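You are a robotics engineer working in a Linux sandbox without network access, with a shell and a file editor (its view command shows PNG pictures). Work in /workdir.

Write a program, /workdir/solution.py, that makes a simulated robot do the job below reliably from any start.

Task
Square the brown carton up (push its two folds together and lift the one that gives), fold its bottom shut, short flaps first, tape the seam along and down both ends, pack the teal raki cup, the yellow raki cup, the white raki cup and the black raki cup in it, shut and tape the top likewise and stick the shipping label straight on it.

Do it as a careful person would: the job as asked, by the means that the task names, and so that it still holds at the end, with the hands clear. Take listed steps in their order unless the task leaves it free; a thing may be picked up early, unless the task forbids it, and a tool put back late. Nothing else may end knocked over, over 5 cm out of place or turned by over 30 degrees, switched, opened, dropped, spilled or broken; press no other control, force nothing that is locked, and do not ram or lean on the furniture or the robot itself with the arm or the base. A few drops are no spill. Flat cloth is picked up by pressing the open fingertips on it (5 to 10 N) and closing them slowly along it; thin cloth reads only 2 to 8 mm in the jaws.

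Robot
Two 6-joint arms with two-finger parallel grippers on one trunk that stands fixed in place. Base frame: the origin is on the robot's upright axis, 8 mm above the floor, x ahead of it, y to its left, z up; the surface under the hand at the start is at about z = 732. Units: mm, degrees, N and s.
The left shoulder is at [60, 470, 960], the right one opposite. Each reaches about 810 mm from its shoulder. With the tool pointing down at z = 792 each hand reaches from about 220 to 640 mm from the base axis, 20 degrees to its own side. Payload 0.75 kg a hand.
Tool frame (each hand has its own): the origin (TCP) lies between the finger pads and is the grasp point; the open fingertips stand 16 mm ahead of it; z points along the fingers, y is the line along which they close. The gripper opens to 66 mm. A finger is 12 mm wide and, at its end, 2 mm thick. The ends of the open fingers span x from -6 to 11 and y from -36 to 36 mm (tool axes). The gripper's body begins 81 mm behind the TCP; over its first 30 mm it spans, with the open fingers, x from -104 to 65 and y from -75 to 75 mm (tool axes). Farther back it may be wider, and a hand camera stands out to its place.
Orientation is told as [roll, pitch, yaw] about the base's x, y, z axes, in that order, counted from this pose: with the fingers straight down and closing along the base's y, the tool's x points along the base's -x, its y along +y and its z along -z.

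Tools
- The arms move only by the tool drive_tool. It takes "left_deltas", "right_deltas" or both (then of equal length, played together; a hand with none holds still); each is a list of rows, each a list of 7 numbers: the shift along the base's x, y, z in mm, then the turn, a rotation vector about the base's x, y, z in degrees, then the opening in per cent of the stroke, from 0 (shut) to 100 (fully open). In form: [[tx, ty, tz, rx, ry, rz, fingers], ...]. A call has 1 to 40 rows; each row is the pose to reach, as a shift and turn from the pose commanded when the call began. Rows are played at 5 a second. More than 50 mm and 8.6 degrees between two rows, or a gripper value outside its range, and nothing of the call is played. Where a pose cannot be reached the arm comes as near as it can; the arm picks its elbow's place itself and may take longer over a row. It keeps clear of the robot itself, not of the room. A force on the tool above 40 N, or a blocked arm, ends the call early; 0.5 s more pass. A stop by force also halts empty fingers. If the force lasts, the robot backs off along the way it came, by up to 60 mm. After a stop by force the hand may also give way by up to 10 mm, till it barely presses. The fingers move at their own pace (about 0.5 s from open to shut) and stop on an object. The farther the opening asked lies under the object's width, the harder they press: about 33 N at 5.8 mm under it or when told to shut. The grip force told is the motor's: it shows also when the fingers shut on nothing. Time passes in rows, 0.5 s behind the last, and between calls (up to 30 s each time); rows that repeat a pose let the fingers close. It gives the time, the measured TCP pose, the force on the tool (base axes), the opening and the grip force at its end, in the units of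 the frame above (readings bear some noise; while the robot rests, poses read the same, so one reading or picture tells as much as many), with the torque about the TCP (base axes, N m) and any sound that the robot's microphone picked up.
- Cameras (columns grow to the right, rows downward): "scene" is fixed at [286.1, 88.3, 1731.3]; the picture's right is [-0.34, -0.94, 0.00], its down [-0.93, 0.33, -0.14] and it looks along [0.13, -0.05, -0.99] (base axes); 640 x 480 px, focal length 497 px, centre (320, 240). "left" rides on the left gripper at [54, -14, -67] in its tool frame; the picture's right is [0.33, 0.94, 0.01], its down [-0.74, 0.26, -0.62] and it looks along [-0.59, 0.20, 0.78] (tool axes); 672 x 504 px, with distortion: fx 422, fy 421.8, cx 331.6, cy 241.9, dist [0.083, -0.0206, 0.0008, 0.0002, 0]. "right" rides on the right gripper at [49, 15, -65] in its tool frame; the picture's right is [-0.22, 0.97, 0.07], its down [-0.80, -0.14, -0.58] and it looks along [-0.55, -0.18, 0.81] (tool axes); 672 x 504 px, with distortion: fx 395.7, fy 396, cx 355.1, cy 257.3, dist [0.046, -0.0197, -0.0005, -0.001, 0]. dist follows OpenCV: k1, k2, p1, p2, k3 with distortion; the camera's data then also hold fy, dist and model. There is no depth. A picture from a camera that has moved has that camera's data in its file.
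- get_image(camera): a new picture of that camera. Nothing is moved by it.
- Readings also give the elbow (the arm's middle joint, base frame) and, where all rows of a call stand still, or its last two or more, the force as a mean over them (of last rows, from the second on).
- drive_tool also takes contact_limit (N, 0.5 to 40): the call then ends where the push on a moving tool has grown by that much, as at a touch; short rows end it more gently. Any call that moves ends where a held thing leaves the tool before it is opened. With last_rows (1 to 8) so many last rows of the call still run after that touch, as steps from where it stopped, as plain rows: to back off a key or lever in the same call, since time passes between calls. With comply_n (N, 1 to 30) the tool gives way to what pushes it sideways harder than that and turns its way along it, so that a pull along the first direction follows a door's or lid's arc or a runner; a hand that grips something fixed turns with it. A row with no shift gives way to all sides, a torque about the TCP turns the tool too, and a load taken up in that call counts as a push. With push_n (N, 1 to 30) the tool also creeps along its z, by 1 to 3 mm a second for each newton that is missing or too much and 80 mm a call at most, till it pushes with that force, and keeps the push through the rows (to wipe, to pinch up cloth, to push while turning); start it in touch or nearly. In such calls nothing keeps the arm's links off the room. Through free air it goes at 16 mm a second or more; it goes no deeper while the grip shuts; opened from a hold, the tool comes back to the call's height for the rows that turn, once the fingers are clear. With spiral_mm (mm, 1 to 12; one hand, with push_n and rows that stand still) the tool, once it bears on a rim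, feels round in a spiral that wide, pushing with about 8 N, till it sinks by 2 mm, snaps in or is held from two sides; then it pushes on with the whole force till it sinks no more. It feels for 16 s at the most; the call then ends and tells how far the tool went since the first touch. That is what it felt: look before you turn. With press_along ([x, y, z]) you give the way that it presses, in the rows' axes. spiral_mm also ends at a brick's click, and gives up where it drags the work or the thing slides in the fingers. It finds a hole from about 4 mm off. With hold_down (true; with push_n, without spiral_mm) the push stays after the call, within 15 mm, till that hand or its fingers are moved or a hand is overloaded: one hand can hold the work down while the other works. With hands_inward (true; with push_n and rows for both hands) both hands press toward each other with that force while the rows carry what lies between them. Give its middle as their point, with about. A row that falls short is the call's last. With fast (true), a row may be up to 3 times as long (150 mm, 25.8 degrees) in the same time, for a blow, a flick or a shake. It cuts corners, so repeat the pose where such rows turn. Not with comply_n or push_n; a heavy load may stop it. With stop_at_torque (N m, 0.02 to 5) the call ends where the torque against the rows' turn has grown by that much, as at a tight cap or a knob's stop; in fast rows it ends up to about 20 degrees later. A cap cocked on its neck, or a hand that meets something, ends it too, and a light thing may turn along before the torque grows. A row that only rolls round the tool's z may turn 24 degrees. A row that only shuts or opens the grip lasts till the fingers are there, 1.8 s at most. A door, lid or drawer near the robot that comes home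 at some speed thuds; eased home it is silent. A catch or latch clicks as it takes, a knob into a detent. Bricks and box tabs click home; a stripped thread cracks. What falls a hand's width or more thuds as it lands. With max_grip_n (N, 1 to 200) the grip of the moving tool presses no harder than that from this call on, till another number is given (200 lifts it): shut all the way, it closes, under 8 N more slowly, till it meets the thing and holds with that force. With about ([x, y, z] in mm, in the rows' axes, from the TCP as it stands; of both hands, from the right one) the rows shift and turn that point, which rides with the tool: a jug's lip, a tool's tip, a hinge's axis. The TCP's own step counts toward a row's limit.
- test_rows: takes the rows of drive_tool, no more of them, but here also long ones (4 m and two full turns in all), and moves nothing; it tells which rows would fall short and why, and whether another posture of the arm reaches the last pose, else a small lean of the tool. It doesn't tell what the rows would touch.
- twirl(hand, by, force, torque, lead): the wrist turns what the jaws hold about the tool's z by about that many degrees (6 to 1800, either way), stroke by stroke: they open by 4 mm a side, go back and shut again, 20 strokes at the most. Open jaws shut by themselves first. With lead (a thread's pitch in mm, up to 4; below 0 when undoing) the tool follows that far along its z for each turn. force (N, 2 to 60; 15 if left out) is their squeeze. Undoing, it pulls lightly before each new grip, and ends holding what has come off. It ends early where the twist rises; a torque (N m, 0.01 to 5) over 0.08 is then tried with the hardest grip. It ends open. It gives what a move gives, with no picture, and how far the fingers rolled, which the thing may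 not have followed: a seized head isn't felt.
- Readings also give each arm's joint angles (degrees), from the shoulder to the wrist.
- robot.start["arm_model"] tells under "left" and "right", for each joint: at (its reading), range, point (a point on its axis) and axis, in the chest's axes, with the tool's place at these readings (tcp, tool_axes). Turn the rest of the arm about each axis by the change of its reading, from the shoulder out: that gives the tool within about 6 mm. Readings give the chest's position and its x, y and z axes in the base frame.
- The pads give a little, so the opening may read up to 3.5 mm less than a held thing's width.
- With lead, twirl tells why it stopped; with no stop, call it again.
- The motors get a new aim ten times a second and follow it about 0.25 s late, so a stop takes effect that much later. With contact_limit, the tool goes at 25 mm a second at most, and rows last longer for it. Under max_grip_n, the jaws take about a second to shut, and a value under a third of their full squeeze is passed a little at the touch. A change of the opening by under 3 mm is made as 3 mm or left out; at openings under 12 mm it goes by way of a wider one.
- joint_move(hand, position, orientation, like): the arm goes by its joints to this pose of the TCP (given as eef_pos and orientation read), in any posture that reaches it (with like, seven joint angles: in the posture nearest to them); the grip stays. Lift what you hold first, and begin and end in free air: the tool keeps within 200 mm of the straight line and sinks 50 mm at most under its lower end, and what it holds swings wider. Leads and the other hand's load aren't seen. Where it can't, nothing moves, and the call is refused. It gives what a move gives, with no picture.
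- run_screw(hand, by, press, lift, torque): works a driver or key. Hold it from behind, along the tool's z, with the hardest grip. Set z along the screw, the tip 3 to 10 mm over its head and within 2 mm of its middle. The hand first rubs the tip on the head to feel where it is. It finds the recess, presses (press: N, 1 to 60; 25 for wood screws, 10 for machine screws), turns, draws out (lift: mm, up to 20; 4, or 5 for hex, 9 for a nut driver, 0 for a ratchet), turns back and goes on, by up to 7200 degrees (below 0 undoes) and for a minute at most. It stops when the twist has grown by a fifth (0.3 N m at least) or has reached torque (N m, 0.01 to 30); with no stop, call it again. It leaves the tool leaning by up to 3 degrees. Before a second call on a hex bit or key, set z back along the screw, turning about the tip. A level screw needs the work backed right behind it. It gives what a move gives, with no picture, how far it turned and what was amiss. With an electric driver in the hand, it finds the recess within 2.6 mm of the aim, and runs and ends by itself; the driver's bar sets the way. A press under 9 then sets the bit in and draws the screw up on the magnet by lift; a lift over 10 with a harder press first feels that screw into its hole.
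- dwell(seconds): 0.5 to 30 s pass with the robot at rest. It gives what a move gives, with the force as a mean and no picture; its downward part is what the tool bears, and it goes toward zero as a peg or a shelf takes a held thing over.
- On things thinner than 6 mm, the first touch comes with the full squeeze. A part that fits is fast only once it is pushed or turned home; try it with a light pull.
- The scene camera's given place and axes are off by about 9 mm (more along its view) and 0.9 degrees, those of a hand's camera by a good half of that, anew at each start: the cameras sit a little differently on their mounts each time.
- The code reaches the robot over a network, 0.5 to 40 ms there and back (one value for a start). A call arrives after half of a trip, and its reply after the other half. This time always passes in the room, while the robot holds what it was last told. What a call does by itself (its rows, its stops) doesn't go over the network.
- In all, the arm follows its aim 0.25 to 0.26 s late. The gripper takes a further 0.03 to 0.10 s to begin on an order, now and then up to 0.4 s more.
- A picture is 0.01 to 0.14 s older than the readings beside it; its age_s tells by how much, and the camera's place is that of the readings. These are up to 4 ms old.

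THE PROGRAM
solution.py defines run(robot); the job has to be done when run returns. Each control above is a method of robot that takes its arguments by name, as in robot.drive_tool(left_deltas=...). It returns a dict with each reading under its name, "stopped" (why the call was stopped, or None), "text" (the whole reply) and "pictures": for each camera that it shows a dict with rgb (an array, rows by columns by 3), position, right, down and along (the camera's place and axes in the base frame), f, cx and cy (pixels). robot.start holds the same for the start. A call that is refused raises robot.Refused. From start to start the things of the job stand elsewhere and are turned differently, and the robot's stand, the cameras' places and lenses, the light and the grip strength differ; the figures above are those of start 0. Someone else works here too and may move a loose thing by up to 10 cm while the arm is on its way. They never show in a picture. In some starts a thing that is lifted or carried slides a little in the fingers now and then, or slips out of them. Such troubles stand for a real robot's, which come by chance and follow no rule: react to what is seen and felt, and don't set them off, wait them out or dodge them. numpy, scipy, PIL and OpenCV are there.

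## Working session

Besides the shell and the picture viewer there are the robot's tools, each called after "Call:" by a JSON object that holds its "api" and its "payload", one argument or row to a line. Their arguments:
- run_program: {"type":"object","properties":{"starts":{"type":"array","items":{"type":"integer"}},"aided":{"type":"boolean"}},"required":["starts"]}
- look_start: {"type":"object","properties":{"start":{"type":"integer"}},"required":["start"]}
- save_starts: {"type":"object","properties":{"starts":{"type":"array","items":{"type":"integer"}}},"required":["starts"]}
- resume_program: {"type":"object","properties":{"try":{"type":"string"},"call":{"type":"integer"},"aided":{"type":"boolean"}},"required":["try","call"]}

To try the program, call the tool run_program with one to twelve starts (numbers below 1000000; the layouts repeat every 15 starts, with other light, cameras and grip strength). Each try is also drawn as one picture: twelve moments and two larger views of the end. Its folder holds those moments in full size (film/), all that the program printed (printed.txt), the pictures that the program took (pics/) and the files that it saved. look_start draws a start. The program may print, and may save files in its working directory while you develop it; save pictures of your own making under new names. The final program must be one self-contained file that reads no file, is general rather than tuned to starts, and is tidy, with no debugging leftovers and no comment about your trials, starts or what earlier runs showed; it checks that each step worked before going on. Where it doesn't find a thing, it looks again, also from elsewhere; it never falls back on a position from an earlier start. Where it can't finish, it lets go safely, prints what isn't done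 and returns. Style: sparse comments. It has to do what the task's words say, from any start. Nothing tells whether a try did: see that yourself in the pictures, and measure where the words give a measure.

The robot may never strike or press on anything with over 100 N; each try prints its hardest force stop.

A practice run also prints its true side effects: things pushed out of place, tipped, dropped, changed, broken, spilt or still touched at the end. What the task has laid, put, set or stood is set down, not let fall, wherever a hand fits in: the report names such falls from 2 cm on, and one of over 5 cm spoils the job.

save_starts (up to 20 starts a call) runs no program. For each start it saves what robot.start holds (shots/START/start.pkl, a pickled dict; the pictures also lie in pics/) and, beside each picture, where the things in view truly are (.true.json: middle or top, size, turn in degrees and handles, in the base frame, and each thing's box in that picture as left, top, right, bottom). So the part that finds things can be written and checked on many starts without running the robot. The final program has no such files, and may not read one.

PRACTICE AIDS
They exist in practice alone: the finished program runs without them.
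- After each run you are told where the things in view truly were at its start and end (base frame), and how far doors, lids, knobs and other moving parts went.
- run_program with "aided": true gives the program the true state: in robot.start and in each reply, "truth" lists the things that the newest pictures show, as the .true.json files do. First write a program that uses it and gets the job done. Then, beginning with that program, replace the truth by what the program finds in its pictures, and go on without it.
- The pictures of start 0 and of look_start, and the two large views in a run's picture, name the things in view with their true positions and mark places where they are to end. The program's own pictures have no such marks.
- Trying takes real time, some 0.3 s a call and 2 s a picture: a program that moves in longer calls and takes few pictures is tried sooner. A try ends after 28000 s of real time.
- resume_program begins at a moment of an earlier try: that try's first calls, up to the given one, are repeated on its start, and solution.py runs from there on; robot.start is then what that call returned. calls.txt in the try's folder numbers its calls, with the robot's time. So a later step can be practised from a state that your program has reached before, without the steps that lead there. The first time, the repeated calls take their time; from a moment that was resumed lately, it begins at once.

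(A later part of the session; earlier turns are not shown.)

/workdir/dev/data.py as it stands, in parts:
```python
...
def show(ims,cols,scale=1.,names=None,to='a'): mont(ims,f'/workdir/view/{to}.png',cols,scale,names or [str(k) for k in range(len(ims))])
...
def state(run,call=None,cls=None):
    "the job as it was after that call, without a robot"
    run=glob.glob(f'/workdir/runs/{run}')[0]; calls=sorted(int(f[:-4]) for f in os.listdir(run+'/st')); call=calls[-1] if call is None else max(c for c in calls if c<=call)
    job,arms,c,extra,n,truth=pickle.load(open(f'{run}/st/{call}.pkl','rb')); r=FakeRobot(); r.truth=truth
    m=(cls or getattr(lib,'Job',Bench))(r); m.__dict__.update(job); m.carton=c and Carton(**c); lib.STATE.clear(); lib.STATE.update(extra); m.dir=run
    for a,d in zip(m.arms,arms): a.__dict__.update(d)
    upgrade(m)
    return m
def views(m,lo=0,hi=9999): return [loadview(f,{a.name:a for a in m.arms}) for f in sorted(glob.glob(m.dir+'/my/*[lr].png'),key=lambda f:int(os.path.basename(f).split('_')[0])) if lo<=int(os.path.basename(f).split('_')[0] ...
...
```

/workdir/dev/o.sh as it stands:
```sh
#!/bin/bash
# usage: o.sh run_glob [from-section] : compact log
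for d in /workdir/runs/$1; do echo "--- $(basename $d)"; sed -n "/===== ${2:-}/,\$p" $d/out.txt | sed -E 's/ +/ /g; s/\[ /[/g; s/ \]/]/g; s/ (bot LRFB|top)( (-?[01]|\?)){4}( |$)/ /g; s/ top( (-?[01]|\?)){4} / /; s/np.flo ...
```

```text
truly, at the start (base frame, mm): teal raki cup middle [441.0, -218.0, 759.0], turned -174.0 degrees; brown carton inside top [321.0, 182.0, 808.0], turned -86.0 degrees; yellow raki cup middle [533.0, -28.0, 759.0], turned -179.0 degrees; white raki cup middle [356.0, -90.0, 759.0], turned -73.0 degrees; black raki cup middle [349.0, -220.0, 759.0], turned -17.0 degrees; shipping label middle [546.0, -266.0, 809.0], turned -91.0 degrees; brown carton back wall middle [370.0, 45.0, 745.0], turned to 178.0 degrees (shut 90.0, open 0.0); brown carton back bottom flap middle [289.0, 39.0, 745.0], turned to 0.0 degrees (shut 90.0, open 0.0); brown carton left wall middle [358.0, 210.0, 742.0], turned to 2.0 degrees (shut 90.0, open 0.0); brown carton left bottom flap middle [281.0, 204.0, 742.0], turned to 0.0 degrees (shut 90.0, open 0.0); brown carton front bottom flap middle [279.0, 179.0, 736.0], turned to 0.0 degrees (shut 90.0, open 0.0); brown carton right wall middle [372.0, 20.0, 738.0], turned to 2.0 degrees (shut 90.0, open 0.0); brown carton back top flap middle [451.0, 51.0, 745.0], turned to 0.0 degrees (shut 90.0, open 0.0); brown carton left top flap middle [436.0, 215.0, 742.0], turned to 0.0 degrees (shut 90.0, open 0.0); brown carton front top flap middle [441.0, 191.0, 736.0], turned to 0.0 degrees (shut 90.0, open 0.0); brown carton right top flap middle [449.0, 26.0, 738.0], turned to -0.0 degrees (shut 90.0, open 0.0)
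truly, at the end (base frame, mm): brown carton middle [475.0, 30.0, 782.0], turned -133.0 degrees; shipping label middle [442.0, 62.0, 829.0], turned -42.0 degrees; clay rosette middle [299.0, 645.0, 761.0], turned -85.0 degrees; red tape gun middle [398.0, 426.0, 763.0], turned -5.0 degrees; clay leaf middle [385.0, 653.0, 762.0], turned -85.0 degrees; loop handle middle [471.0, 661.0, 772.0], turned 5.0 degrees; slate slab middle [381.0, 693.0, 746.0], turned -85.0 degrees; clay leaf middle [378.0, 733.0, 762.0], turned -85.0 degrees; blue t-shirt middle [564.0, -588.0, 761.0], its own corners (two of the hem, then the upper outer ends) [[511.0, -616.0, 740.0], [532.0, -567.0, 736.0], [576.0, -621.0, 735.0], [549.0, -443.0, 741.0]], the middle of its top edge [600.0, -547.0, 736.0], 20% lying open; loop handle middle [464.0, 741.0, 772.0], turned 5.0 degrees
truly, parts that move: brown carton back wall turns from 90 (shut) to 0 (open) degrees: 178 at the start, 45 to 178 on the way, 90.3 at the end; brown carton back bottom flap turns from 90 (shut) to 0 (open) degrees: 0 at the start, -13.2 to 90.4 on the way, 90 at the end; brown carton left wall turns from 90 (shut) to 0 (open) degrees: 2 at the start, 2 to 135 on the way, 89.7 at the end; brown carton left bottom flap turns from 90 (shut) to 0 (open) degrees: 0 at the start, 0 to 103.9 on the way, 89.7 at the end; brown carton front bottom flap turns from 90 (shut) to 0 (open) degrees: 0 at the start, 0 to 90.3 on the way, 90 at the end; brown carton right wall turns from 90 (shut) to 0 (open) degrees: 2 at the start, 2 to 91.8 on the way, 89.7 at the end; brown carton back top flap turns from 90 (shut) to 0 (open) degrees: 0 at the start, -4.8 to 90.3 on the way, 90.2 at the end; brown carton left top flap turns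 from 90 (shut) to 0 (open) degrees: 0 at the start, 0 to 103.5 on the way, 90 at the end

start 116: the program ran to its end; ended at 1987 s after 868 calls; force stops 0; side effects: none; picture: runs/118_start116/film.png
truly, at the start (base frame, mm): brown carton middle [459.0, 250.0, 747.0], turned -61.0 degrees; teal raki cup middle [561.0, -29.0, 770.0], turned -171.0 degrees; brown carton inside top [424.0, 231.0, 818.0], turned -61.0 degrees; yellow raki cup middle [312.0, 23.0, 770.0], turned -32.0 degrees; white raki cup middle [291.0, -247.0, 770.0], turned -114.0 degrees; black raki cup middle [327.0, -100.0, 770.0], turned -91.0 degrees; shipping label middle [521.0, -149.0, 820.0], turned -108.0 degrees; brown carton left bottom flap middle [379.0, 234.0, 753.0], turned to 0.0 degrees (shut 90.0, open 0.0); brown carton front bottom flap middle [388.0, 210.0, 747.0], turned to 0.0 degrees (shut 90.0, open 0.0); brown carton left wall middle [446.0, 272.0, 753.0], turned to 2.0 degrees (shut 90.0, open 0.0); brown carton back bottom flap middle [456.0, 88.0, 756.0], turned to 0.0 degrees (shut 90.0, open 0.0); brown carton right bottom flap middle [472.0, 68.0, 749.0], turned to -0.0 degrees (shut 90.0, open 0.0); brown carton back wall middle [527.0, 128.0, 756.0], turned to 178.0 degrees (shut 90.0, open 0.0); brown carton left top flap middle [514.0, 310.0, 753.0], turned to 0.0 degrees (shut 90.0, open 0.0); brown carton front top flap middle [530.0, 290.0, 747.0], turned to 0.0 degrees (shut 90.0, open 0.0); brown carton back top flap middle [598.0, 168.0, 756.0], turned to 0.0 degrees (shut 90.0, open 0.0)
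truly, at the end (base frame, mm): brown carton middle [475.0, 30.0, 792.0], turned -132.0 degrees; shipping label middle [445.0, 61.0, 840.0], turned -41.0 degrees; clay rosette middle [340.0, 671.0, 775.0], turned -90.0 degrees; blue t-shirt middle [474.0, -583.0, 771.0], its own corners (two of the hem, then the upper outer ends) [[419.0, -605.0, 751.0], [445.0, -559.0, 747.0], [483.0, -616.0, 746.0], [473.0, -437.0, 752.0]], the middle of its top edge [514.0, -545.0, 747.0], 20% lying open; clay leaf middle [415.0, 671.0, 774.0], turned -90.0 degrees; loop handle middle [489.0, 670.0, 786.0], turned 0.0 degrees; red tape gun middle [503.0, 451.0, 774.0], turned -14.0 degrees; clay rosette middle [341.0, 751.0, 775.0], turned -90.0 degrees; slate slab middle [415.0, 710.0, 758.0], turned -90.0 degrees
truly, parts that move: brown carton left bottom flap turns from 90 (shut) to 0 (open) degrees: 0 at the start, 0 to 107.6 on the way, 89.7 at the end; brown carton front bottom flap turns from 90 (shut) to 0 (open) degrees: 0 at the start, 0 to 90.3 on the way, 90 at the end; brown carton left wall turns from 90 (shut) to 0 (open) degrees: 2 at the start, 2 to 135 on the way, 89.7 at the end; brown carton back bottom flap turns from 90 (shut) to 0 (open) degrees: 0 at the start, -12.3 to 90.4 on the way, 90 at the end; brown carton right bottom flap turns from 90 (shut) to 0 (open) degrees: -0 at the start, -0.1 to 108.6 on the way, 89.7 at the end; brown carton back wall turns from 90 (shut) to 0 (open) degrees: 178 at the start, 45 to 178 on the way, 90.3 at the end; brown carton left top flap turns from 90 (shut) to 0 (open) degrees: 0 at the start, 0 to 106.8 on the way, 90 at the end; brown carton front top flap turns from 90 (shut) to 0 (open) degrees: 0 at the start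, -11.7 to 90.4 on the way, 90.3 at the end

start 117: the program ran to its end; ended at 1914 s after 869 calls; force stops 0; side effects: none; picture: runs/118_start117/film.png
truly, at the start (base frame, mm): teal raki cup middle [409.0, -262.0, 759.0], turned -95.0 degrees; brown carton inside top [466.0, 252.0, 808.0], turned -114.0 degrees; yellow raki cup middle [411.0, -135.0, 759.0], turned 41.0 degrees; white raki cup middle [419.0, -71.0, 759.0], turned 65.0 degrees; black raki cup middle [302.0, -256.0, 759.0], turned -63.0 degrees; shipping label middle [578.0, -192.0, 809.0], turned -95.0 degrees; label feeder middle [604.0, -195.0, 772.0], turned -95.0 degrees; brown carton back bottom flap middle [371.0, 142.0, 745.0], turned to 0.0 degrees (shut 90.0, open 0.0); brown carton right bottom flap middle [364.0, 117.0, 738.0], turned to -0.0 degrees (shut 90.0, open 0.0); brown carton right top flap middle [505.0, 53.0, 738.0], turned to -0.0 degrees (shut 90.0, open 0.0); brown carton right wall middle [435.0, 85.0, 738.0], turned to 2.0 degrees (shut 90.0, open 0.0); brown carton back top flap middle [519.0, 75.0, 745.0], turned to 0.0 degrees (shut 90.0, open 0.0); brown carton back wall middle [445.0, 108.0, 745.0], turned to 178.0 degrees (shut 90.0, open 0.0); brown carton front bottom flap middle [428.0, 269.0, 736.0], turned to -0.0 degrees (shut 90.0, open 0.0); brown carton left bottom flap middle [442.0, 290.0, 742.0], turned to 0.0 degrees (shut 90.0, open 0.0); brown carton left wall middle [513.0, 259.0, 742.0], turned to 2.0 degrees (shut 90.0, open 0.0)
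truly, at the end (base frame, mm): brown carton middle [481.0, 26.0, 782.0], turned -131.0 degrees; shipping label middle [448.0, 57.0, 829.0], turned -40.0 degrees; red tape gun middle [452.0, 444.0, 763.0], turned 20.0 degrees; blue t-shirt middle [516.0, -578.0, 761.0], its own corners (two of the hem, then the upper outer ends) [[461.0, -601.0, 740.0], [487.0, -555.0, 736.0], [526.0, -612.0, 735.0], [515.0, -433.0, 741.0]], the middle of its top edge [556.0, -540.0, 736.0], 20% lying open; slate slab middle [450.0, 714.0, 747.0], turned -90.0 degrees
truly, parts that move: brown carton back bottom flap turns from 90 (shut) to 0 (open) degrees: 0 at the start, -11.5 to 90.4 on the way, 90 at the end; brown carton right bottom flap turns from 90 (shut) to 0 (open) degrees: -0 at the start, -0 to 106 on the way, 89.7 at the end; brown carton right top flap turns from 90 (shut) to 0 (open) degrees: -0 at the start, -0.1 to 105.8 on the way, 90 at the end; brown carton right wall turns from 90 (shut) to 0 (open) degrees: 2 at the start, 2 to 91.2 on the way, 89.9 at the end; brown carton back top flap turns from 90 (shut) to 0 (open) degrees: 0 at the start, -5.5 to 90.3 on the way, 90.2 at the end; brown carton back wall turns from 90 (shut) to 0 (open) degrees: 178 at the start, 45 to 178 on the way, 90.1 at the end; brown carton front bottom flap turns from 90 (shut) to 0 (open) degrees: -0 at the start, -0.2 to 90.3 on the way, 90 at the end; brown carton left bottom flap turns from 90 (shut) to 0 (open) degrees: 0 at the start, 0 to 103.4 on the way, 89.7 at the end

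start 119: the program ran to its end; ended at 2084 s after 899 calls; force stops 0; side effects: none; picture: runs/118_start119/film.png
truly, at the start (base frame, mm): brown carton middle [455.0, 132.0, 745.0], turned -109.0 degrees; teal raki cup middle [333.0, -139.0, 768.0], turned -117.0 degrees; brown carton inside top [418.0, 145.0, 817.0], turned -109.0 degrees; yellow raki cup middle [431.0, -168.0, 768.0], turned -6.0 degrees; white raki cup middle [345.0, -245.0, 768.0], turned 53.0 degrees; black raki cup middle [589.0, -82.0, 768.0], turned -60.0 degrees; shipping label middle [578.0, -266.0, 818.0], turned -86.0 degrees; brown carton back bottom flap middle [333.0, 26.0, 754.0], turned to 0.0 degrees (shut 90.0, open 0.0); brown carton front bottom flap middle [378.0, 159.0, 745.0], turned to 0.0 degrees (shut 90.0, open 0.0); brown carton left bottom flap middle [390.0, 181.0, 751.0], turned to 0.0 degrees (shut 90.0, open 0.0); brown carton right bottom flap middle [329.0, 1.0, 747.0], turned to -0.0 degrees (shut 90.0, open 0.0); brown carton back wall middle [410.0, 0.0, 754.0], turned to 178.0 degrees (shut 90.0, open 0.0); brown carton left wall middle [463.0, 156.0, 751.0], turned to 2.0 degrees (shut 90.0, open 0.0); brown carton right wall middle [402.0, -24.0, 747.0], turned to 2.0 degrees (shut 90.0, open 0.0); brown carton back top flap middle [487.0, -26.0, 754.0], turned to 0.0 degrees (shut 90.0, open 0.0); brown carton left top flap middle [537.0, 131.0, 751.0], turned to 0.0 degrees (shut 90.0, open 0.0)
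truly, at the end (base frame, mm): brown carton middle [352.0, 153.0, 860.0], turned -136.0 degrees; teal raki cup middle [301.0, -278.0, 768.0], turned -101.0 degrees; brown carton inside top [402.0, 101.0, 899.0], turned -136.0 degrees; yellow raki cup middle [460.0, -242.0, 768.0], turned -2.0 degrees; white raki cup middle [380.0, -284.0, 768.0], turned 64.0 degrees; black raki cup middle [563.0, -137.0, 768.0], turned -57.0 degrees; shipping label middle [578.0, -266.0, 818.0], turned -86.0 degrees; red tape gun middle [466.0, 416.0, 772.0], turned -21.0 degrees; blue t-shirt middle [495.0, -630.0, 770.0], its own corners (two of the hem, then the upper outer ends) [[439.0, -650.0, 749.0], [466.0, -605.0, 745.0], [502.0, -664.0, 744.0], [500.0, -484.0, 750.0]], the middle of its top edge [536.0, -594.0, 745.0], 20% lying open; slate slab middle [488.0, 665.0, 755.0], turned -93.0 degrees; brown carton front bottom flap middle [377.0, 127.0, 905.0], turned to 90.2 degrees (shut 90.0, open 0.0); brown carton left bottom flap middle [446.0, 143.0, 901.0], turned to 90.0 degrees (shut 90.0, open 0.0); brown carton left wall middle [471.0, 168.0, 859.0], turned to 89.9 degrees (shut 90.0, open 0.0)
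truly, parts that move: brown carton back bottom flap turns from 90 (shut) to 0 (open) degrees: 0 at the start, -8 to 90.4 on the way, 90.3 at the end; brown carton front bottom flap turns from 90 (shut) to 0 (open) degrees: 0 at the start, -0.1 to 90.3 on the way, 90.2 at the end; brown carton left bottom flap turns from 90 (shut) to 0 (open) degrees: 0 at the start, 0 to 107 on the way, 90 at the end; brown carton right bottom flap turns from 90 (shut) to 0 (open) degrees: -0 at the start, -0 to 107 on the way, 90 at the end; brown carton back wall turns from 90 (shut) to 0 (open) degrees: 178 at the start, 45 to 178 on the way, 90.1 at the end; brown carton left wall turns from 90 (shut) to 0 (open) degrees: 2 at the start, 2 to 135 on the way, 89.9 at the end; brown carton right wall turns from 90 (shut) to 0 (open) degrees: 2 at the start, 2 to 135 on the way, 89.9 at the end; brown carton back top flap turns from 90 (shut) to 0 (open) degrees: 0 at the start, -11 to 1.3 on the way, -9.4 at the end

start 120: the program ran to its end; ended at 1396 s after 606 calls; force stops 0; side effects: none; picture: runs/118_start120/film.png
truly, at the start (base frame, mm): teal raki cup middle [612.0, 187.0, 757.0], turned 126.0 degrees; brown carton inside top [422.0, 334.0, 805.0], turned -112.0 degrees; yellow raki cup middle [536.0, -60.0, 757.0], turned 58.0 degrees; white raki cup middle [313.0, -170.0, 757.0], turned 67.0 degrees; black raki cup middle [346.0, 64.0, 757.0], turned 167.0 degrees; shipping label middle [425.0, -184.0, 807.0], turned -102.0 degrees; brown carton left bottom flap middle [397.0, 371.0, 740.0], turned to 0.0 degrees (shut 90.0, open 0.0); brown carton front bottom flap middle [384.0, 349.0, 734.0], turned to 0.0 degrees (shut 90.0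, open 0.0); brown carton left wall middle [469.0, 342.0, 740.0], turned to 2.0 degrees (shut 90.0, open 0.0); label feeder middle [451.0, -189.0, 769.0], turned -102.0 degrees; brown carton back bottom flap middle [331.0, 220.0, 742.0], turned to 0.0 degrees (shut 90.0, open 0.0); brown carton back wall middle [406.0, 189.0, 742.0], turned to 178.0 degrees (shut 90.0, open 0.0); brown carton left top flap middle [540.0, 313.0, 740.0], turned to 0.0 degrees (shut 90.0, open 0.0); brown carton front top flap middle [535.0, 288.0, 734.0], turned to 0.0 degrees (shut 90.0, open 0.0); brown carton right wall middle [397.0, 166.0, 736.0], turned to 2.0 degrees (shut 90.0, open 0.0); brown carton back top flap middle [482.0, 158.0, 742.0], turned to 0.0 degrees (shut 90.0, open 0.0)
truly, at the end (base frame, mm): brown carton middle [421.0, -18.0, 779.0], turned -104.0 degrees; teal raki cup middle [390.0, 29.0, 764.0], turned 109.0 degrees; brown carton inside top [351.0, -1.0, 740.0], turned -104.0 degrees; yellow raki cup middle [498.0, -10.0, 757.0], turned 83.0 degrees; white raki cup middle [313.0, -170.0, 757.0], turned 67.0 degrees; black raki cup middle [326.0, -264.0, 757.0], turned 103.0 degrees; shipping label middle [425.0, -184.0, 807.0], turned -102.0 degrees; red tape gun middle [443.0, 579.0, 761.0], turned 43.0 degrees; blue t-shirt middle [509.0, -494.0, 758.0], its own corners (two of the hem, then the upper outer ends) [[454.0, -517.0, 737.0], [479.0, -471.0, 734.0], [519.0, -527.0, 733.0], [506.0, -348.0, 739.0]], the middle of its top edge [548.0, -455.0, 734.0], 20% lying open; slate slab middle [426.0, 798.0, 744.0], turned -89.0 degrees
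truly, parts that move: brown carton left bottom flap turns from 90 (shut) to 0 (open) degrees: 0 at the start, 0 to 107.5 on the way, 89.9 at the end; brown carton front bottom flap turns from 90 (shut) to 0 (open) degrees: 0 at the start, 0 to 90.3 on the way, 90.2 at the end; brown carton left wall turns from 90 (shut) to 0 (open) degrees: 2 at the start, 2 to 135 on the way, 89.8 at the end; brown carton back bottom flap turns from 90 (shut) to 0 (open) degrees: 0 at the start, -8.7 to 90.4 on the way, 90.2 at the end; brown carton back wall turns from 90 (shut) to 0 (open) degrees: 178 at the start, 45 to 178 on the way, 90.2 at the end; brown carton left top flap turns from 90 (shut) to 0 (open) degrees: 0 at the start, 0 to 0 on the way, -0 at the end; brown carton front top flap turns from 90 (shut) to 0 (open) degrees: 0 at the start, -7.8 to 2 on the way, -5.8 at the end; brown carton right wall turns from 90 (shut) to 0 (open) degrees: 2 at the start, 2 to 135 on the way, 89.8 at the end

start 121: the program ran to its end; ended at 1826 s after 788 calls; force stops 0; side effects: none; picture: runs/118_start121/film.png
truly, at the start (base frame, mm): teal raki cup middle [432.0, -163.0, 759.0], turned 63.0 degrees; brown carton inside top [460.0, 289.0, 808.0], turned -108.0 degrees; yellow raki cup middle [378.0, 8.0, 759.0], turned -8.0 degrees; white raki cup middle [311.0, -170.0, 759.0], turned 150.0 degrees; black raki cup middle [465.0, -68.0, 759.0], turned 8.0 degrees; shipping label middle [581.0, -146.0, 809.0], turned -113.0 degrees; brown carton back bottom flap middle [378.0, 168.0, 745.0], turned to 0.0 degrees (shut 90.0, open 0.0); brown carton right bottom flap middle [374.0, 143.0, 738.0], turned to -0.0 degrees (shut 90.0, open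 0.0); brown carton back wall middle [456.0, 143.0, 745.0], turned to 178.0 degrees (shut 90.0, open 0.0); brown carton right wall middle [448.0, 119.0, 738.0], turned to 2.0 degrees (shut 90.0, open 0.0); brown carton front bottom flap middle [420.0, 301.0, 736.0], turned to 0.0 degrees (shut 90.0, open 0.0); brown carton left bottom flap middle [432.0, 324.0, 742.0], turned to 0.0 degrees (shut 90.0, open 0.0); brown carton back top flap middle [533.0, 119.0, 745.0], turned to 0.0 degrees (shut 90.0, open 0.0); brown carton left wall middle [506.0, 301.0, 742.0], turned to 2.0 degrees (shut 90.0, open 0.0); brown carton right top flap middle [522.0, 96.0, 738.0], turned to -0.0 degrees (shut 90.0, open 0.0); brown carton front top flap middle [575.0, 252.0, 736.0], turned to 0.0 degrees (shut 90.0, open 0.0)
truly, at the end (base frame, mm): brown carton middle [470.0, 23.0, 782.0], turned -132.0 degrees; shipping label middle [440.0, 54.0, 829.0], turned -40.0 degrees; red tape gun middle [429.0, 493.0, 763.0], turned 18.0 degrees; clay rosette middle [337.0, 699.0, 764.0], turned -86.0 degrees; clay leaf middle [418.0, 705.0, 763.0], turned -86.0 degrees; loop handle middle [500.0, 710.0, 775.0], turned 4.0 degrees; blue t-shirt middle [566.0, -540.0, 761.0], its own corners (two of the hem, then the upper outer ends) [[513.0, -566.0, 740.0], [535.0, -518.0, 736.0], [577.0, -573.0, 735.0], [555.0, -395.0, 741.0]], the middle of its top edge [603.0, -499.0, 736.0], 20% lying open; clay rosette middle [331.0, 781.0, 764.0], turned -86.0 degrees; slate slab middle [416.0, 746.0, 747.0], turned -86.0 degrees; clay leaf middle [413.0, 787.0, 763.0], turned -86.0 degrees; loop handle middle [494.0, 792.0, 775.0], turned 4.0 degrees
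truly, parts that move: brown carton back bottom flap turns from 90 (shut) to 0 (open) degrees: 0 at the start, -8.6 to 90.4 on the way, 90 at the end; brown carton right bottom flap turns from 90 (shut) to 0 (open) degrees: -0 at the start, -0 to 105.3 on the way, 89.7 at the end; brown carton back wall turns from 90 (shut) to 0 (open) degrees: 178 at the start, 45 to 178 on the way, 90.2 at the end; brown carton right wall turns from 90 (shut) to 0 (open) degrees: 2 at the start, 2 to 135 on the way, 89.8 at the end; brown carton front bottom flap turns from 90 (shut) to 0 (open) degrees: 0 at the start, 0 to 90.3 on the way, 90 at the end; brown carton left bottom flap turns from 90 (shut) to 0 (open) degrees: 0 at the start, 0 to 104.9 on the way, 89.7 at the end; brown carton back top flap turns from 90 (shut) to 0 (open) degrees: 0 at the start, -4.5 to 90.3 on the way, 90.2 at the end; brown carton left wall turns from 90 (shut) to 0 (open) degrees: 2 at the start, 2 to 135 on the way, 89.8 at the end

start 122: the program ran to its end; ended at 1937 s after 853 calls; force stops 0; side effects: none; picture: runs/118_start122/film.png
truly, at the start (base frame, mm): brown carton middle [325.0, 244.0, 735.0], turned -17.0 degrees; teal raki cup middle [293.0, -21.0, 759.0], turned 92.0 degrees; brown carton inside top [313.0, 206.0, 807.0], turned -17.0 degrees; yellow raki cup middle [289.0, 56.0, 759.0], turned -7.0 degrees; white raki cup middle [538.0, -15.0, 759.0], turned -163.0 degrees; black raki cup middle [279.0, -201.0, 759.0], turned -142.0 degrees; shipping label middle [467.0, -158.0, 809.0], turned -69.0 degrees; brown carton back wall middle [459.0, 204.0, 744.0], turned to 178.0 degrees (shut 90.0, open 0.0); brown carton left wall middle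 [301.0, 252.0, 742.0], turned to 2.0 degrees (shut 90.0, open 0.0); brown carton back bottom flap middle [435.0, 126.0, 744.0], turned to 0.0 degrees (shut 90.0, open 0.0); brown carton left bottom flap middle [278.0, 177.0, 742.0], turned to 0.0 degrees (shut 90.0, open 0.0); brown carton front bottom flap middle [301.0, 166.0, 735.0], turned to -0.0 degrees (shut 90.0, open 0.0); brown carton left top flap middle [323.0, 326.0, 742.0], turned to 0.0 degrees (shut 90.0, open 0.0); brown carton back top flap middle [482.0, 282.0, 744.0], turned to 0.0 degrees (shut 90.0, open 0.0); brown carton front top flap middle [348.0, 322.0, 735.0], turned to -0.0 degrees (shut 90.0, open 0.0); label feeder middle [491.0, -148.0, 771.0], turned -69.0 degrees
truly, at the end (base frame, mm): brown carton middle [477.0, 29.0, 781.0], turned -133.0 degrees; shipping label middle [446.0, 61.0, 829.0], turned -42.0 degrees; blue t-shirt middle [401.0, -504.0, 760.0], its own corners (two of the hem, then the upper outer ends) [[345.0, -524.0, 739.0], [373.0, -479.0, 735.0], [408.0, -538.0, 735.0], [408.0, -359.0, 741.0]], the middle of its top edge [443.0, -469.0, 735.0], 20% lying open; red tape gun middle [446.0, 452.0, 763.0], turned -39.0 degrees; slate slab middle [410.0, 790.0, 746.0], turned -93.0 degrees
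truly, parts that move: brown carton back wall turns from 90 (shut) to 0 (open) degrees: 178 at the start, 45 to 178 on the way, 90.7 at the end; brown carton left wall turns from 90 (shut) to 0 (open) degrees: 2 at the start, 2 to 135 on the way, 89.3 at the end; brown carton back bottom flap turns from 90 (shut) to 0 (open) degrees: 0 at the start, -10.9 to 90.4 on the way, 90 at the end; brown carton left bottom flap turns from 90 (shut) to 0 (open) degrees: 0 at the start, 0 to 103.4 on the way, 89.7 at the end; brown carton front bottom flap turns from 90 (shut) to 0 (open) degrees: -0 at the start, -1.1 to 90.3 on the way, 90 at the end; brown carton left top flap turns from 90 (shut) to 0 (open) degrees: 0 at the start, 0 to 102.6 on the way, 90 at the end; brown carton back top flap turns from 90 (shut) to 0 (open) degrees: 0 at the start, -2.7 to 90.3 on the way, 90.2 at the end; brown carton front top flap turns from 90 (shut) to 0 (open) degrees: -0 at the start, -11.4 to 90.4 on the way, 90.3 at the end

start 123: the program ran to its end; ended at 1819 s after 805 calls; force stops 0; side effects: none; picture: runs/118_start123/film.png
truly, at the start (base frame, mm): teal raki cup middle [430.0, -141.0, 765.0], turned 25.0 degrees; brown carton inside top [432.0, 160.0, 813.0], turned -95.0 degrees; yellow raki cup middle [452.0, -264.0, 765.0], turned 112.0 degrees; white raki cup middle [488.0, -180.0, 765.0], turned 62.0 degrees; black raki cup middle [478.0, -359.0, 765.0], turned 111.0 degrees; shipping label middle [593.0, -312.0, 815.0], turned -50.0 degrees; label feeder middle [613.0, -295.0, 777.0], turned -50.0 degrees; brown carton back bottom flap middle [377.0, 25.0, 750.0], turned to 0.0 degrees (shut 90.0, open 0.0); brown carton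 front bottom flap middle [390.0, 164.0, 741.0], turned to -0.0 degrees (shut 90.0, open 0.0); brown carton back wall middle [458.0, 17.0, 750.0], turned to 178.0 degrees (shut 90.0, open 0.0); brown carton left bottom flap middle [397.0, 189.0, 748.0], turned to 0.0 degrees (shut 90.0, open 0.0); brown carton left wall middle [474.0, 181.0, 748.0], turned to 2.0 degrees (shut 90.0, open 0.0); brown carton back top flap middle [539.0, 9.0, 750.0], turned to 0.0 degrees (shut 90.0, open 0.0); blue t-shirt middle [614.0, -647.0, 766.0], its own corners (two of the hem, then the upper outer ends) [[562.0, -676.0, 745.0], [582.0, -627.0, 741.0], [627.0, -679.0, 741.0], [595.0, -502.0, 747.0]], the middle of its top edge [649.0, -605.0, 741.0], 20% lying open; brown carton front top flap middle [552.0, 149.0, 741.0], turned to -0.0 degrees (shut 90.0, open 0.0); brown carton left top flap middle [551.0, 174.0, 748.0], turned to 0.0 degrees (shut 90.0, open 0.0)
truly, at the end (base frame, mm): brown carton middle [477.0, 23.0, 787.0], turned -133.0 degrees; shipping label middle [445.0, 55.0, 834.0], turned -42.0 degrees; clay rosette middle [317.0, 580.0, 768.0], turned -83.0 degrees; clay leaf middle [399.0, 590.0, 768.0], turned -83.0 degrees; clay rosette middle [308.0, 657.0, 768.0], turned -83.0 degrees; slate slab middle [395.0, 629.0, 752.0], turned -83.0 degrees; clay leaf middle [390.0, 667.0, 768.0], turned -83.0 degrees; loop handle middle [481.0, 600.0, 778.0], turned 7.0 degrees; loop handle middle [472.0, 677.0, 778.0], turned 7.0 degrees; red tape gun middle [481.0, 383.0, 769.0], turned 5.0 degrees; blue t-shirt middle [614.0, -647.0, 766.0], its own corners (two of the hem, then the upper outer ends) [[562.0, -676.0, 745.0], [582.0, -627.0, 741.0], [627.0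, -679.0, 741.0], [595.0, -502.0, 747.0]], the middle of its top edge [649.0, -605.0, 741.0], 20% lying open; unfired casserole middle [387.0, 859.0, 803.0], turned -83.0 degrees
truly, parts that move: brown carton back bottom flap turns from 90 (shut) to 0 (open) degrees: 0 at the start, -19.5 to 90.4 on the way, 90 at the end; brown carton front bottom flap turns from 90 (shut) to 0 (open) degrees: -0 at the start, -0 to 90.3 on the way, 90 at the end; brown carton back wall turns from 90 (shut) to 0 (open) degrees: 178 at the start, 45 to 178 on the way, 90.2 at the end; brown carton left bottom flap turns from 90 (shut) to 0 (open) degrees: 0 at the start, 0 to 104.3 on the way, 89.7 at the end; brown carton left wall turns from 90 (shut) to 0 (open) degrees: 2 at the start, 2 to 135 on the way, 89.8 at the end; brown carton back top flap turns from 90 (shut) to 0 (open) degrees: 0 at the start, -1.5 to 90.3 on the way, 90.2 at the end; brown carton front top flap turns from 90 (shut) to 0 (open) degrees: -0 at the start, -13 to 90.4 on the way, 90.3 at the end; brown carton left top flap turns from 90 (shut) to 0 (open) degrees: 0 at the start, 0 to 104.1 on the way, 90 at the end

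start 124: the program ran to its end; ended at 1928 s after 854 calls; force stops 0; side effects: none; picture: runs/118_start124/film.png
truly, at the start (base frame, mm): brown carton middle [362.0, 152.0, 734.0], turned -87.0 degrees; teal raki cup middle [313.0, -239.0, 757.0], turned 135.0 degrees; brown carton inside top [323.0, 150.0, 805.0], turned -87.0 degrees; yellow raki cup middle [393.0, -349.0, 757.0], turned -101.0 degrees; white raki cup middle [561.0, -103.0, 757.0], turned 135.0 degrees; black raki cup middle [435.0, -174.0, 757.0], turned -135.0 degrees; shipping label middle [575.0, -322.0, 807.0], turned -57.0 degrees; label feeder middle [597.0, -307.0, 769.0], turned -57.0 degrees; brown carton back wall middle [370.0, 12.0, 743.0], turned to 178.0 degrees (shut 90.0, open 0.0); brown carton left wall middle [361.0, 177.0, 740.0], turned to 2.0 degrees (shut 90.0, open 0.0); brown carton back bottom flap middle [289.0, 8.0, 743.0], turned to 0.0 degrees (shut 90.0, open 0.0); brown carton left bottom flap middle [283.0, 173.0, 740.0], turned to 0.0 degrees (shut 90.0, open 0.0); brown carton front bottom flap middle [281.0, 147.0, 734.0], turned to 0.0 degrees (shut 90.0, open 0.0); brown carton left top flap middle [438.0, 181.0, 740.0], turned to 0.0 degrees (shut 90.0, open 0.0); brown carton back top flap middle [451.0, 17.0, 743.0], turned to 0.0 degrees (shut 90.0, open 0.0); brown carton front top flap middle [443.0, 157.0, 734.0], turned to 0.0 degrees (shut 90.0, open 0.0)
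truly, at the end (base frame, mm): brown carton middle [475.0, 30.0, 779.0], turned -132.0 degrees; shipping label middle [440.0, 61.0, 827.0], turned -41.0 degrees; slate slab middle [366.0, 623.0, 744.0], turned -84.0 degrees; red tape gun middle [424.0, 402.0, 761.0], turned 21.0 degrees; blue t-shirt middle [576.0, -655.0, 758.0], its own corners (two of the hem, then the upper outer ends) [[524.0, -683.0, 738.0], [545.0, -634.0, 734.0], [589.0, -687.0, 733.0], [559.0, -510.0, 739.0]], the middle of its top edge [612.0, -612.0, 734.0], 20% lying open
truly, parts that move: brown carton back wall turns from 90 (shut) to 0 (open) degrees: 178 at the start, 45 to 178 on the way, 90.1 at the end; brown carton left wall turns from 90 (shut) to 0 (open) degrees: 2 at the start, 2 to 135 on the way, 89.9 at the end; brown carton back bottom flap turns from 90 (shut) to 0 (open) degrees: 0 at the start, -12.4 to 90.4 on the way, 90 at the end; brown carton left bottom flap turns from 90 (shut) to 0 (open) degrees: 0 at the start, 0 to 104.6 on the way, 89.7 at the end; brown carton front bottom flap turns from 90 (shut) to 0 (open) degrees: 0 at the start, -0.2 to 90.3 on the way, 90 at the end; brown carton left top flap turns from 90 (shut) to 0 (open) degrees: 0 at the start, 0 to 102.7 on the way, 90 at the end; brown carton back top flap turns from 90 (shut) to 0 (open) degrees: 0 at the start, -3.8 to 90.3 on the way, 90.2 at the end; brown carton front top flap turns from 90 (shut) to 0 (open) degrees: 0 at the start, -12.1 to 90.4 on the way, 90.3 at the end
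```

```bash
cd /workdir; for s in 110 112 114 116 117 118 119 120 121 122 123 124; do echo "== $s"; grep -E 'RETRY|FAILED' runs/118_start$s/out.txt | sed -E "s/'//g; s/; the commanded pose is now the measured one//; s/([a-z_>])[0-9]{2,}/\1/g" | cut -c1-200; done
```

```text
== 110
#176 RETRY stopped in row 13 (left hand): the held thing left the tool [set_up, square, make_room, park_gun, take_gun, move, play]
#256 RETRY stopped in row 3 (right hand): the force on the tool passed its limit at 44 N (the readings are from after the stop) [set_up, square, <genexpr>, <genexpr>, crack, move, play]
#455 RETRY stopped in row 13 (left hand): the held thing left the tool [tape, present_gun, take_gun, move, play]
#873 RETRY the tape does not lie all along the seam [tape]
== 112
== 114
== 116
== 117
== 118
#348 RETRY stopped in row 8 (left hand): the held thing left the tool [tape, present_gun, reach, go, play]
#411 RETRY the gun is not to be seen [take_stock, seek]
#472 RETRY the gun is not to be seen [take_stock, seek]
#532 RETRY the gun is not to be seen [take_stock, seek]
#594 RETRY the gun is not to be seen [take_stock, seek]
#656 RETRY the gun is not to be seen [take_stock, seek]
#659 FAILED the gun is not to be seen
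== 119
#389 RETRY the carton does not look as it should [shut, fold_long_flaps, see_carton]
#484 RETRY the tape does not lie all along the seam [tape]
#578 RETRY the tape does not lie all along the seam [tape]
#604 RETRY stopped in row 16 (left hand): the held thing left the tool [tape, present_gun, take_gun, move, play]
#706 RETRY the tape does not lie all along the seam [tape]
#802 RETRY the tape does not lie all along the seam [tape]
#896 RETRY the tape does not lie all along the seam [tape]
#899 FAILED the tape does not lie all along the seam
== 120
#509 RETRY the right hand has no room to work [pack, take_cup, approach, come, reach, choose]
#528 RETRY the right hand has no room to work [pack, take_cup, approach, come, reach, choose]
#545 RETRY the right hand has no room to work [pack, take_cup, approach, come, reach, choose]
#564 RETRY the right hand has no room to work [pack, take_cup, approach, come, reach, choose]
#583 RETRY the right hand has no room to work [pack, take_cup, approach, come, reach, choose]
#603 RETRY the right hand has no room to work [pack, take_cup, approach, come, reach, choose]
#606 FAILED the right hand has no room to work
== 121
== 122
== 123
== 124
```

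```bash
cd /workdir && dev/o.sh 118_start118 tape | sed -n 1,40p | cut -c1-170; dev/o.sh 118_start119 tape | sed -n 1,36p | cut -c1-170
```

```text
--- 118_start118
#337 ===== tape t 772.4
#343 spot gun 1 [405 442 774][0 0 14] 0.29 [0.1 0.8 0.5 0.8]
#345 grasp tape gun left 21.8
#348 >> heard: thud | stopped in row 8 (left hand): the held thing left the tool; the commanded pose is now the measured one
#348 RETRY stopped in row 8 (left hand): the held thing left the tool; the commanded pose is now the measured one ['tape2114', 'present_gun2087', 'reach503', 'go490', 'pl
#368 carton [408 116 862][0 0 -129] 90 [48 87 48 87] 0.94 off[-0.1 -1 -0.1 -0.1 -0.1 0.7] true 90 [48.2 86.5 48.2 86.5]
#375 spot gun 2 [371 31 774][0 0 -65] 0.15 [-150.6 213.8 1.5 173.9]
#411 spot gun 9 [641 -228 774][0 0 167] 0.2 [119.5 -45.3 1.5 45.6]
#411 RETRY the gun is not to be seen ['take_stock1537', 'seek1395']
#428 carton [408 116 862][0 0 -129] 90 [48 87 48 87] 0.94 off[-0.4 -1 -0.1 -0.1 -0.1 0.8] true 90 [48.2 86.5 48.2 86.5]
#436 spot gun 2 [335 -7 774][0 0 -42] 0.16 [-186.7 175.6 1.5 -163.4]
#472 spot gun 9 [643 -227 774][0 0 167] 0.19 [121.2 -44.8 1.5 45.8]
#472 RETRY the gun is not to be seen ['take_stock1537', 'seek1395']
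#488 carton [408 116 862][0 0 -129] 90 [48 87 48 87] 0.94 off[-0.2 -0.5 -0.1 -0.1 -0.1 0.7] true 90 [48.2 86.5 48.2 86.5]
#496 spot gun 2 [335 -7 774][0 0 -43] 0.16 [-186.8 176 1.5 -163.6]
#532 spot gun 9 [492 -210 774][0 0 -61] 0.17 [-29.2 -27.3 1.5 177.9]
#532 RETRY the gun is not to be seen ['take_stock1537', 'seek1395']
#551 carton [408 116 862][0 0 -128] 90 [48 87 48 87] 0.94 off[-0.2 -1.1 -0.1 -0.1 -0.1 0.9] true 90 [48.2 86.5 48.2 86.5]
#559 spot gun 2 [335 -6 774][0 0 -43] 0.16 [-186.2 176.3 1.5 -163.7]
#594 spot gun 9 [643 -227 774][0 0 167] 0.2 [121.2 -44.5 1.5 46]
#594 RETRY the gun is not to be seen ['take_stock1537', 'seek1395']
#611 carton [408 116 862][0 0 -128] 90 [48 87 48 87] 0.94 off[-0 -0.7 -0.1 -0.1 -0.1 1.2] true 90 [48.2 86.5 48.2 86.5]
#618 spot gun 2 [335 -7 774][0 0 -42] 0.16 [-186.6 175.5 1.5 -163.4]
#656 spot gun 9 [635 -225 774][0 0 166] 0.2 [113.5 -42.4 1.5 45.1]
#656 RETRY the gun is not to be seen ['take_stock1537', 'seek1395']
#659 FAILED the gun is not to be seen
#659 END t 1327.6 cpu 107
--- 118_start119
#408 ===== tape t 895.8
#412 spot gun 1 [391 457 769][0 0 -20] 0.28 [0.7 0.6 0.4 0]
#414 grasp tape gun left 21.8
#426 grip x49 y0 z-5 p36.3 1.88 x47 y-1 z-5 p37.0
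#434 carton [398 85 856][0 0 -134] 90 [48 87 48 87] 0.96 off[2 -0.3 0.2 0.1 -0.2 -0] true 90 [49.1 86.6 48.7 86.7]
#434 cant [5 5 5 5 -2.1]
#440 pressed top ? ? 2 -7 [342 137 860][-90 0 -134] R e[-1 1 1] F[-2 0 15] w38
#441 -122 -40 -29 [-123 1 -42] true [-120 1 -42] lean-30 F [0 5 -5] [396 85 -134 90 90]
(rip) #442 -110 -40 -29 [-104 -4 -38] true [-110 -4 -45] lean-27 F [-4 -8 -4] [396 86 -135 90 90]
#443 -108.05555804891185 -35 -29 [-101 -2 -35] true [-109 -1 -43] lean-26 F [-2 -4 -5] [396 86 -135 90 90]
(rip, rip, rip) #444 -89 12 -20 [-79 0 7] true [-67 -3 14] lean-25 F [-1 -4 6] [394 89 -134 90 90]
(rip, rip, rip) #448 >> heard: rip, rip, rip, rip
(rip, rip, rip) #449 104 16 60 [112 1 12] true [112 0 10] lean59 F [-4 0 -5] [396 86 -134 90 90]
#451 side top ? ? 2 -8 [342 139 860][-90 0 -134] R e[0 0 2] F[2 1 17] w0
(rip) #452 110 -23 66 [105 -2 -27] true [112 -3 -37] lean62 F [3 4 -3] [395 86 -135 90 90]
(rip) #453 110 -27 66 [102 -3 -31] true [112 -6 -47] lean59 F [3 3 -3] [395 86 -135 90 90]
#454 110 -29 60 [101 -2 -30] true [111 -5 -44] lean54 F [6 1 -3] [395 86 -135 90 90]
#455 110 -29 55 [99 -0 -31] true [112 -2 -44] lean49 F [6 1 -4] [395 86 -135 90 90]
#456 110 -29 50 [99 -0 -30] true [111 -3 -41] lean44 F [5 0 -4] [395 86 -135 90 90]
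#457 110 -29 45 [99 -1 -30] true [113 -4 -41] lean39 F [5 0 -5] [395 86 -135 90 90]
#458 110 -29 40 [100 -1 -30] true [116 -4 -40] lean34 F [5 1 -5] [395 86 -135 90 90]
(snap) #459 110 -29 35 [102 -1 -30] true [118 -2 -38] lean29 F [5 1 -6] [395 86 -135 90 90]
#460 170 60 30 [170 1 60] true [187 0 54] lean24 F [1 -0 -5] [395 86 -135 90 90]
#467 laid 0 [-0.8 -1.5 -0.5]
#484 carton [397 86 856][0 0 -134] 90 [90 90 90 90] 0.92 off[1.9 -0.1 0.2 -0.2 -0.2 0.3] true 90 [90.3 90 90.4 90]
#484 red [131, 128, 129, 100]
#484 RETRY the tape does not lie all along the seam ['tape2121']
#502 carton [397 86 856][0 0 -134] 90 [90 90 90 90] 0.93 off[1.8 0.2 0.3 -0.2 -0.2 0.2] true 90 [90.3 90 90.4 90]
#507 spot gun 1 [392 457 769][0 0 -20] 0.3 [0.8 0.6 0.4 0.1]
#509 grasp tape gun left 21.8
#520 grip x47 y1 z-4 p34.8 1.84 x45 y-1 z-4 p35.9
#528 carton [398 86 856][0 0 -135] 90 [90 90 90 90] 0.97 off[2.4 -0.4 0.3 -0.1 -0.2 -0] true 90 [90.3 90 90.4 90]
#528 cant [5 5 5 5 -2.1]
#534 pressed top ? ? ? -8 [342 141 860][-90 0 -135] R e[-1 0 1] F[-1 -1 15] w38
#535 -122 -40 -29 [-122 2 -42] true [-123 5 -43] lean-29 F [-1 5 -5] [396 88 -135 90 90]
```

```bash
cd /workdir && ./p <<'E'
g=lambda r,p: cv2.imread(sorted(glob.glob(f'/workdir/runs/118_start{r}/my/{p}*.png'))[0])
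m=state('118_start119',483); V=views(m,470,484)
ims=[g(118,'349_'),g(120,'510_'),V[-1].rgb[:,:,::-1].copy(),views(m,890,896)[-1].rgb[:,:,::-1].copy()]
show([cv2.resize(i,(672,504)) for i in ims],2,1.)
E
dev/o.sh 118_start119 tape | grep -E "grip|110 -2[37] 66|110 -3[0369] 66|104 16|red" | cut -c1-150;  dev/o.sh 118_start120 yellow | head -8 | cut -c1-150; dev/o.sh 118_start119 shut | grep -B4 -A2 "not look" | cut -c1-170
```

```text
#426 grip x49 y0 z-5 p36.3 1.88 x47 y-1 z-5 p37.0
(rip, rip, rip) #449 104 16 60 [112 1 12] true [112 0 10] lean59 F [-4 0 -5] [396 86 -134 90 90]
(rip) #452 110 -23 66 [105 -2 -27] true [112 -3 -37] lean62 F [3 4 -3] [395 86 -135 90 90]
(rip) #453 110 -27 66 [102 -3 -31] true [112 -6 -47] lean59 F [3 3 -3] [395 86 -135 90 90]
#484 red [131, 128, 129, 100]
#520 grip x47 y1 z-4 p34.8 1.84 x45 y-1 z-4 p35.9
(rip, rip, rip) #543 104 16 60 [111 2 11] true [109 4 9] lean59 F [-5 1 -5] [397 89 -134 90 90]
(rip, rip) #546 110 -23 66 [105 -1 -27] true [113 2 -41] lean60 F [4 3 -3] [396 89 -135 90 90]
#547 110 -27 66 [103 -2 -31] true [112 0 -47] lean59 F [4 3 -3] [396 89 -135 90 90]
#548 110 -30 66 [103 -1 -36] true [112 0 -52] lean59 F [2 4 -3] [396 89 -135 90 90]
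#578 red [128, 128, 128, 87]
#604 >> stopped in row 16 (left hand): the held thing left the tool; the commanded pose is now the measured one
#604 RETRY stopped in row 16 (left hand): the held thing left the tool; the commanded pose is now the measured one ['tape2114', 'present_gun2085', 'ta
#649 grip x47 y0 z-5 p36 1.91 x45 y-1 z-6 p36.8
(rip, rip, rip) #672 104 16 60 [111 2 11] true [107 1 9] lean59 F [-5 0 -4] [399 93 -135 90 90]
(rip) #675 110 -23 66 [105 -2 -26] true [112 -5 -43] lean59 F [4 3 -3] [399 93 -135 90 90]
#676 110 -27 66 [105 -2 -33] true [112 -5 -50] lean59 F [4 4 -2] [399 93 -135 90 90]
#677 110 -30 66 [105 -2 -36] true [112 -5 -52] lean59 F [3 3 -3] [399 93 -135 90 90]
#678 110 -33 66 [105 -2 -38] true [112 -5 -54] lean59 F [5 5 -3] [399 93 -135 90 90]
#706 red [129, 129, 128, 89]
#742 grip x48 y-0 z-5 p35.6 1.92 x46 y-2 z-4 p36.4
(rip, rip, rip) #766 104 16 60 [111 2 11] true [107 3 11] lean59 F [-5 1 -5] [401 97 -135 90 90]
(rip, rip) #769 110 -23 66 [106 -2 -26] true [112 -3 -40] lean60 F [4 4 -2] [401 97 -135 90 90]
#770 110 -27 66 [104 -2 -32] true [112 -3 -47] lean59 F [4 4 -3] [401 97 -135 90 90]
#771 110 -30 66 [104 -2 -34] true [112 -3 -49] lean59 F [4 5 -3] [401 97 -135 90 90]
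#772 110 -33 66 [104 -2 -36] true [112 -3 -52] lean59 F [4 4 -2] [401 97 -135 90 90]
#802 red [130, 129, 128, 88]
#838 grip x50 y0 z-5 p34.7 1.95 x48 y-2 z-4 p36.4
(rip, rip, rip) #862 104 16 60 [110 1 12] true [106 4 10] lean59 F [-5 1 -5] [403 101 -136 90 90]
(rip, rip) #865 110 -23 66 [106 -1 -29] true [111 -0 -43] lean59 F [4 3 -3] [403 101 -136 90 90]
#866 110 -27 66 [105 -2 -33] true [112 -1 -49] lean59 F [4 4 -4] [403 101 -136 90 90]
#867 110 -30 66 [105 -2 -37] true [113 -1 -54] lean58 F [3 5 -3] [403 101 -136 90 90]
#868 110 -33 66 [105 -2 -40] true [113 -1 -57] lean58 F [3 4 -1] [403 101 -136 90 90]
#896 red [129, 128, 129, 91]
--- 118_start120
#496 ===== yellow t 1168.0
#501 spot yellow 1 [497 -16 729][0 0 0] 0.27 [-1.9 -2.5 0.1 0]
#509 spot yellow 2 [499 -11 729][0 0 0] 0.57 [-0.2 2.9 0.1 0]
#509 RETRY the right hand has no room to work ['pack1712', 'take_cup1677', 'approach1403', 'come1400', 'reach502', 'choose396']
#527 carton [353 -4 776][0 0 -103] 90 [0 0 0 0] 0.93 off[1.1 0 0.4 -0 0.1 0.7] true 90 [0 -0.1 -5.8 -0]
#528 RETRY the right hand has no room to work ['pack1712', 'take_cup1677', 'approach1403', 'come1400', 'reach502', 'choose396']
#544 carton [353 -5 776][0 0 -103] 90 [0 0 0 0] 0.93 off[1.3 -0.3 0.4 -0 0.1 0.7] true 90 [0 -0.1 -5.8 -0]
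#343 turned wall 90 90 90 bot LRFB 86 86 42 42 [343 135 860][-90 0 -133] L e[1 1 2] F[-2 3 2] w3 R e[0 0 0] F[1 1 3] w3
#359 pressed top ? -0 ? -7 [342 138 860][-90 0 -134] R e[2 0 2] F[3 4 15] w29
#375 carton [398 84 856][0 0 -134] 90 [48 87 48 87] 0.8 off[1.4 -0.5 0 -0 -0 0] true 90 [49.1 86.6 48.7 86.7]
#389 carton [398 85 856][0 0 -134] 90 [48 87 48 87] 0.82 off[1.6 -0.2 0 -0 -0 0.2] true 90 [49.1 86.6 48.7 86.7]
#389 RETRY the carton does not look as it should ['shut1974', 'fold_long_flaps2071', 'see_carton1428']
#408 carton [398 85 856][0 0 -134] 90 [48 87 48 87] 0.89 off[1.4 -0.2 0 0 -0 0.2] true 90 [49.1 86.6 48.7 86.7]
#408 ===== tape t 895.8
```

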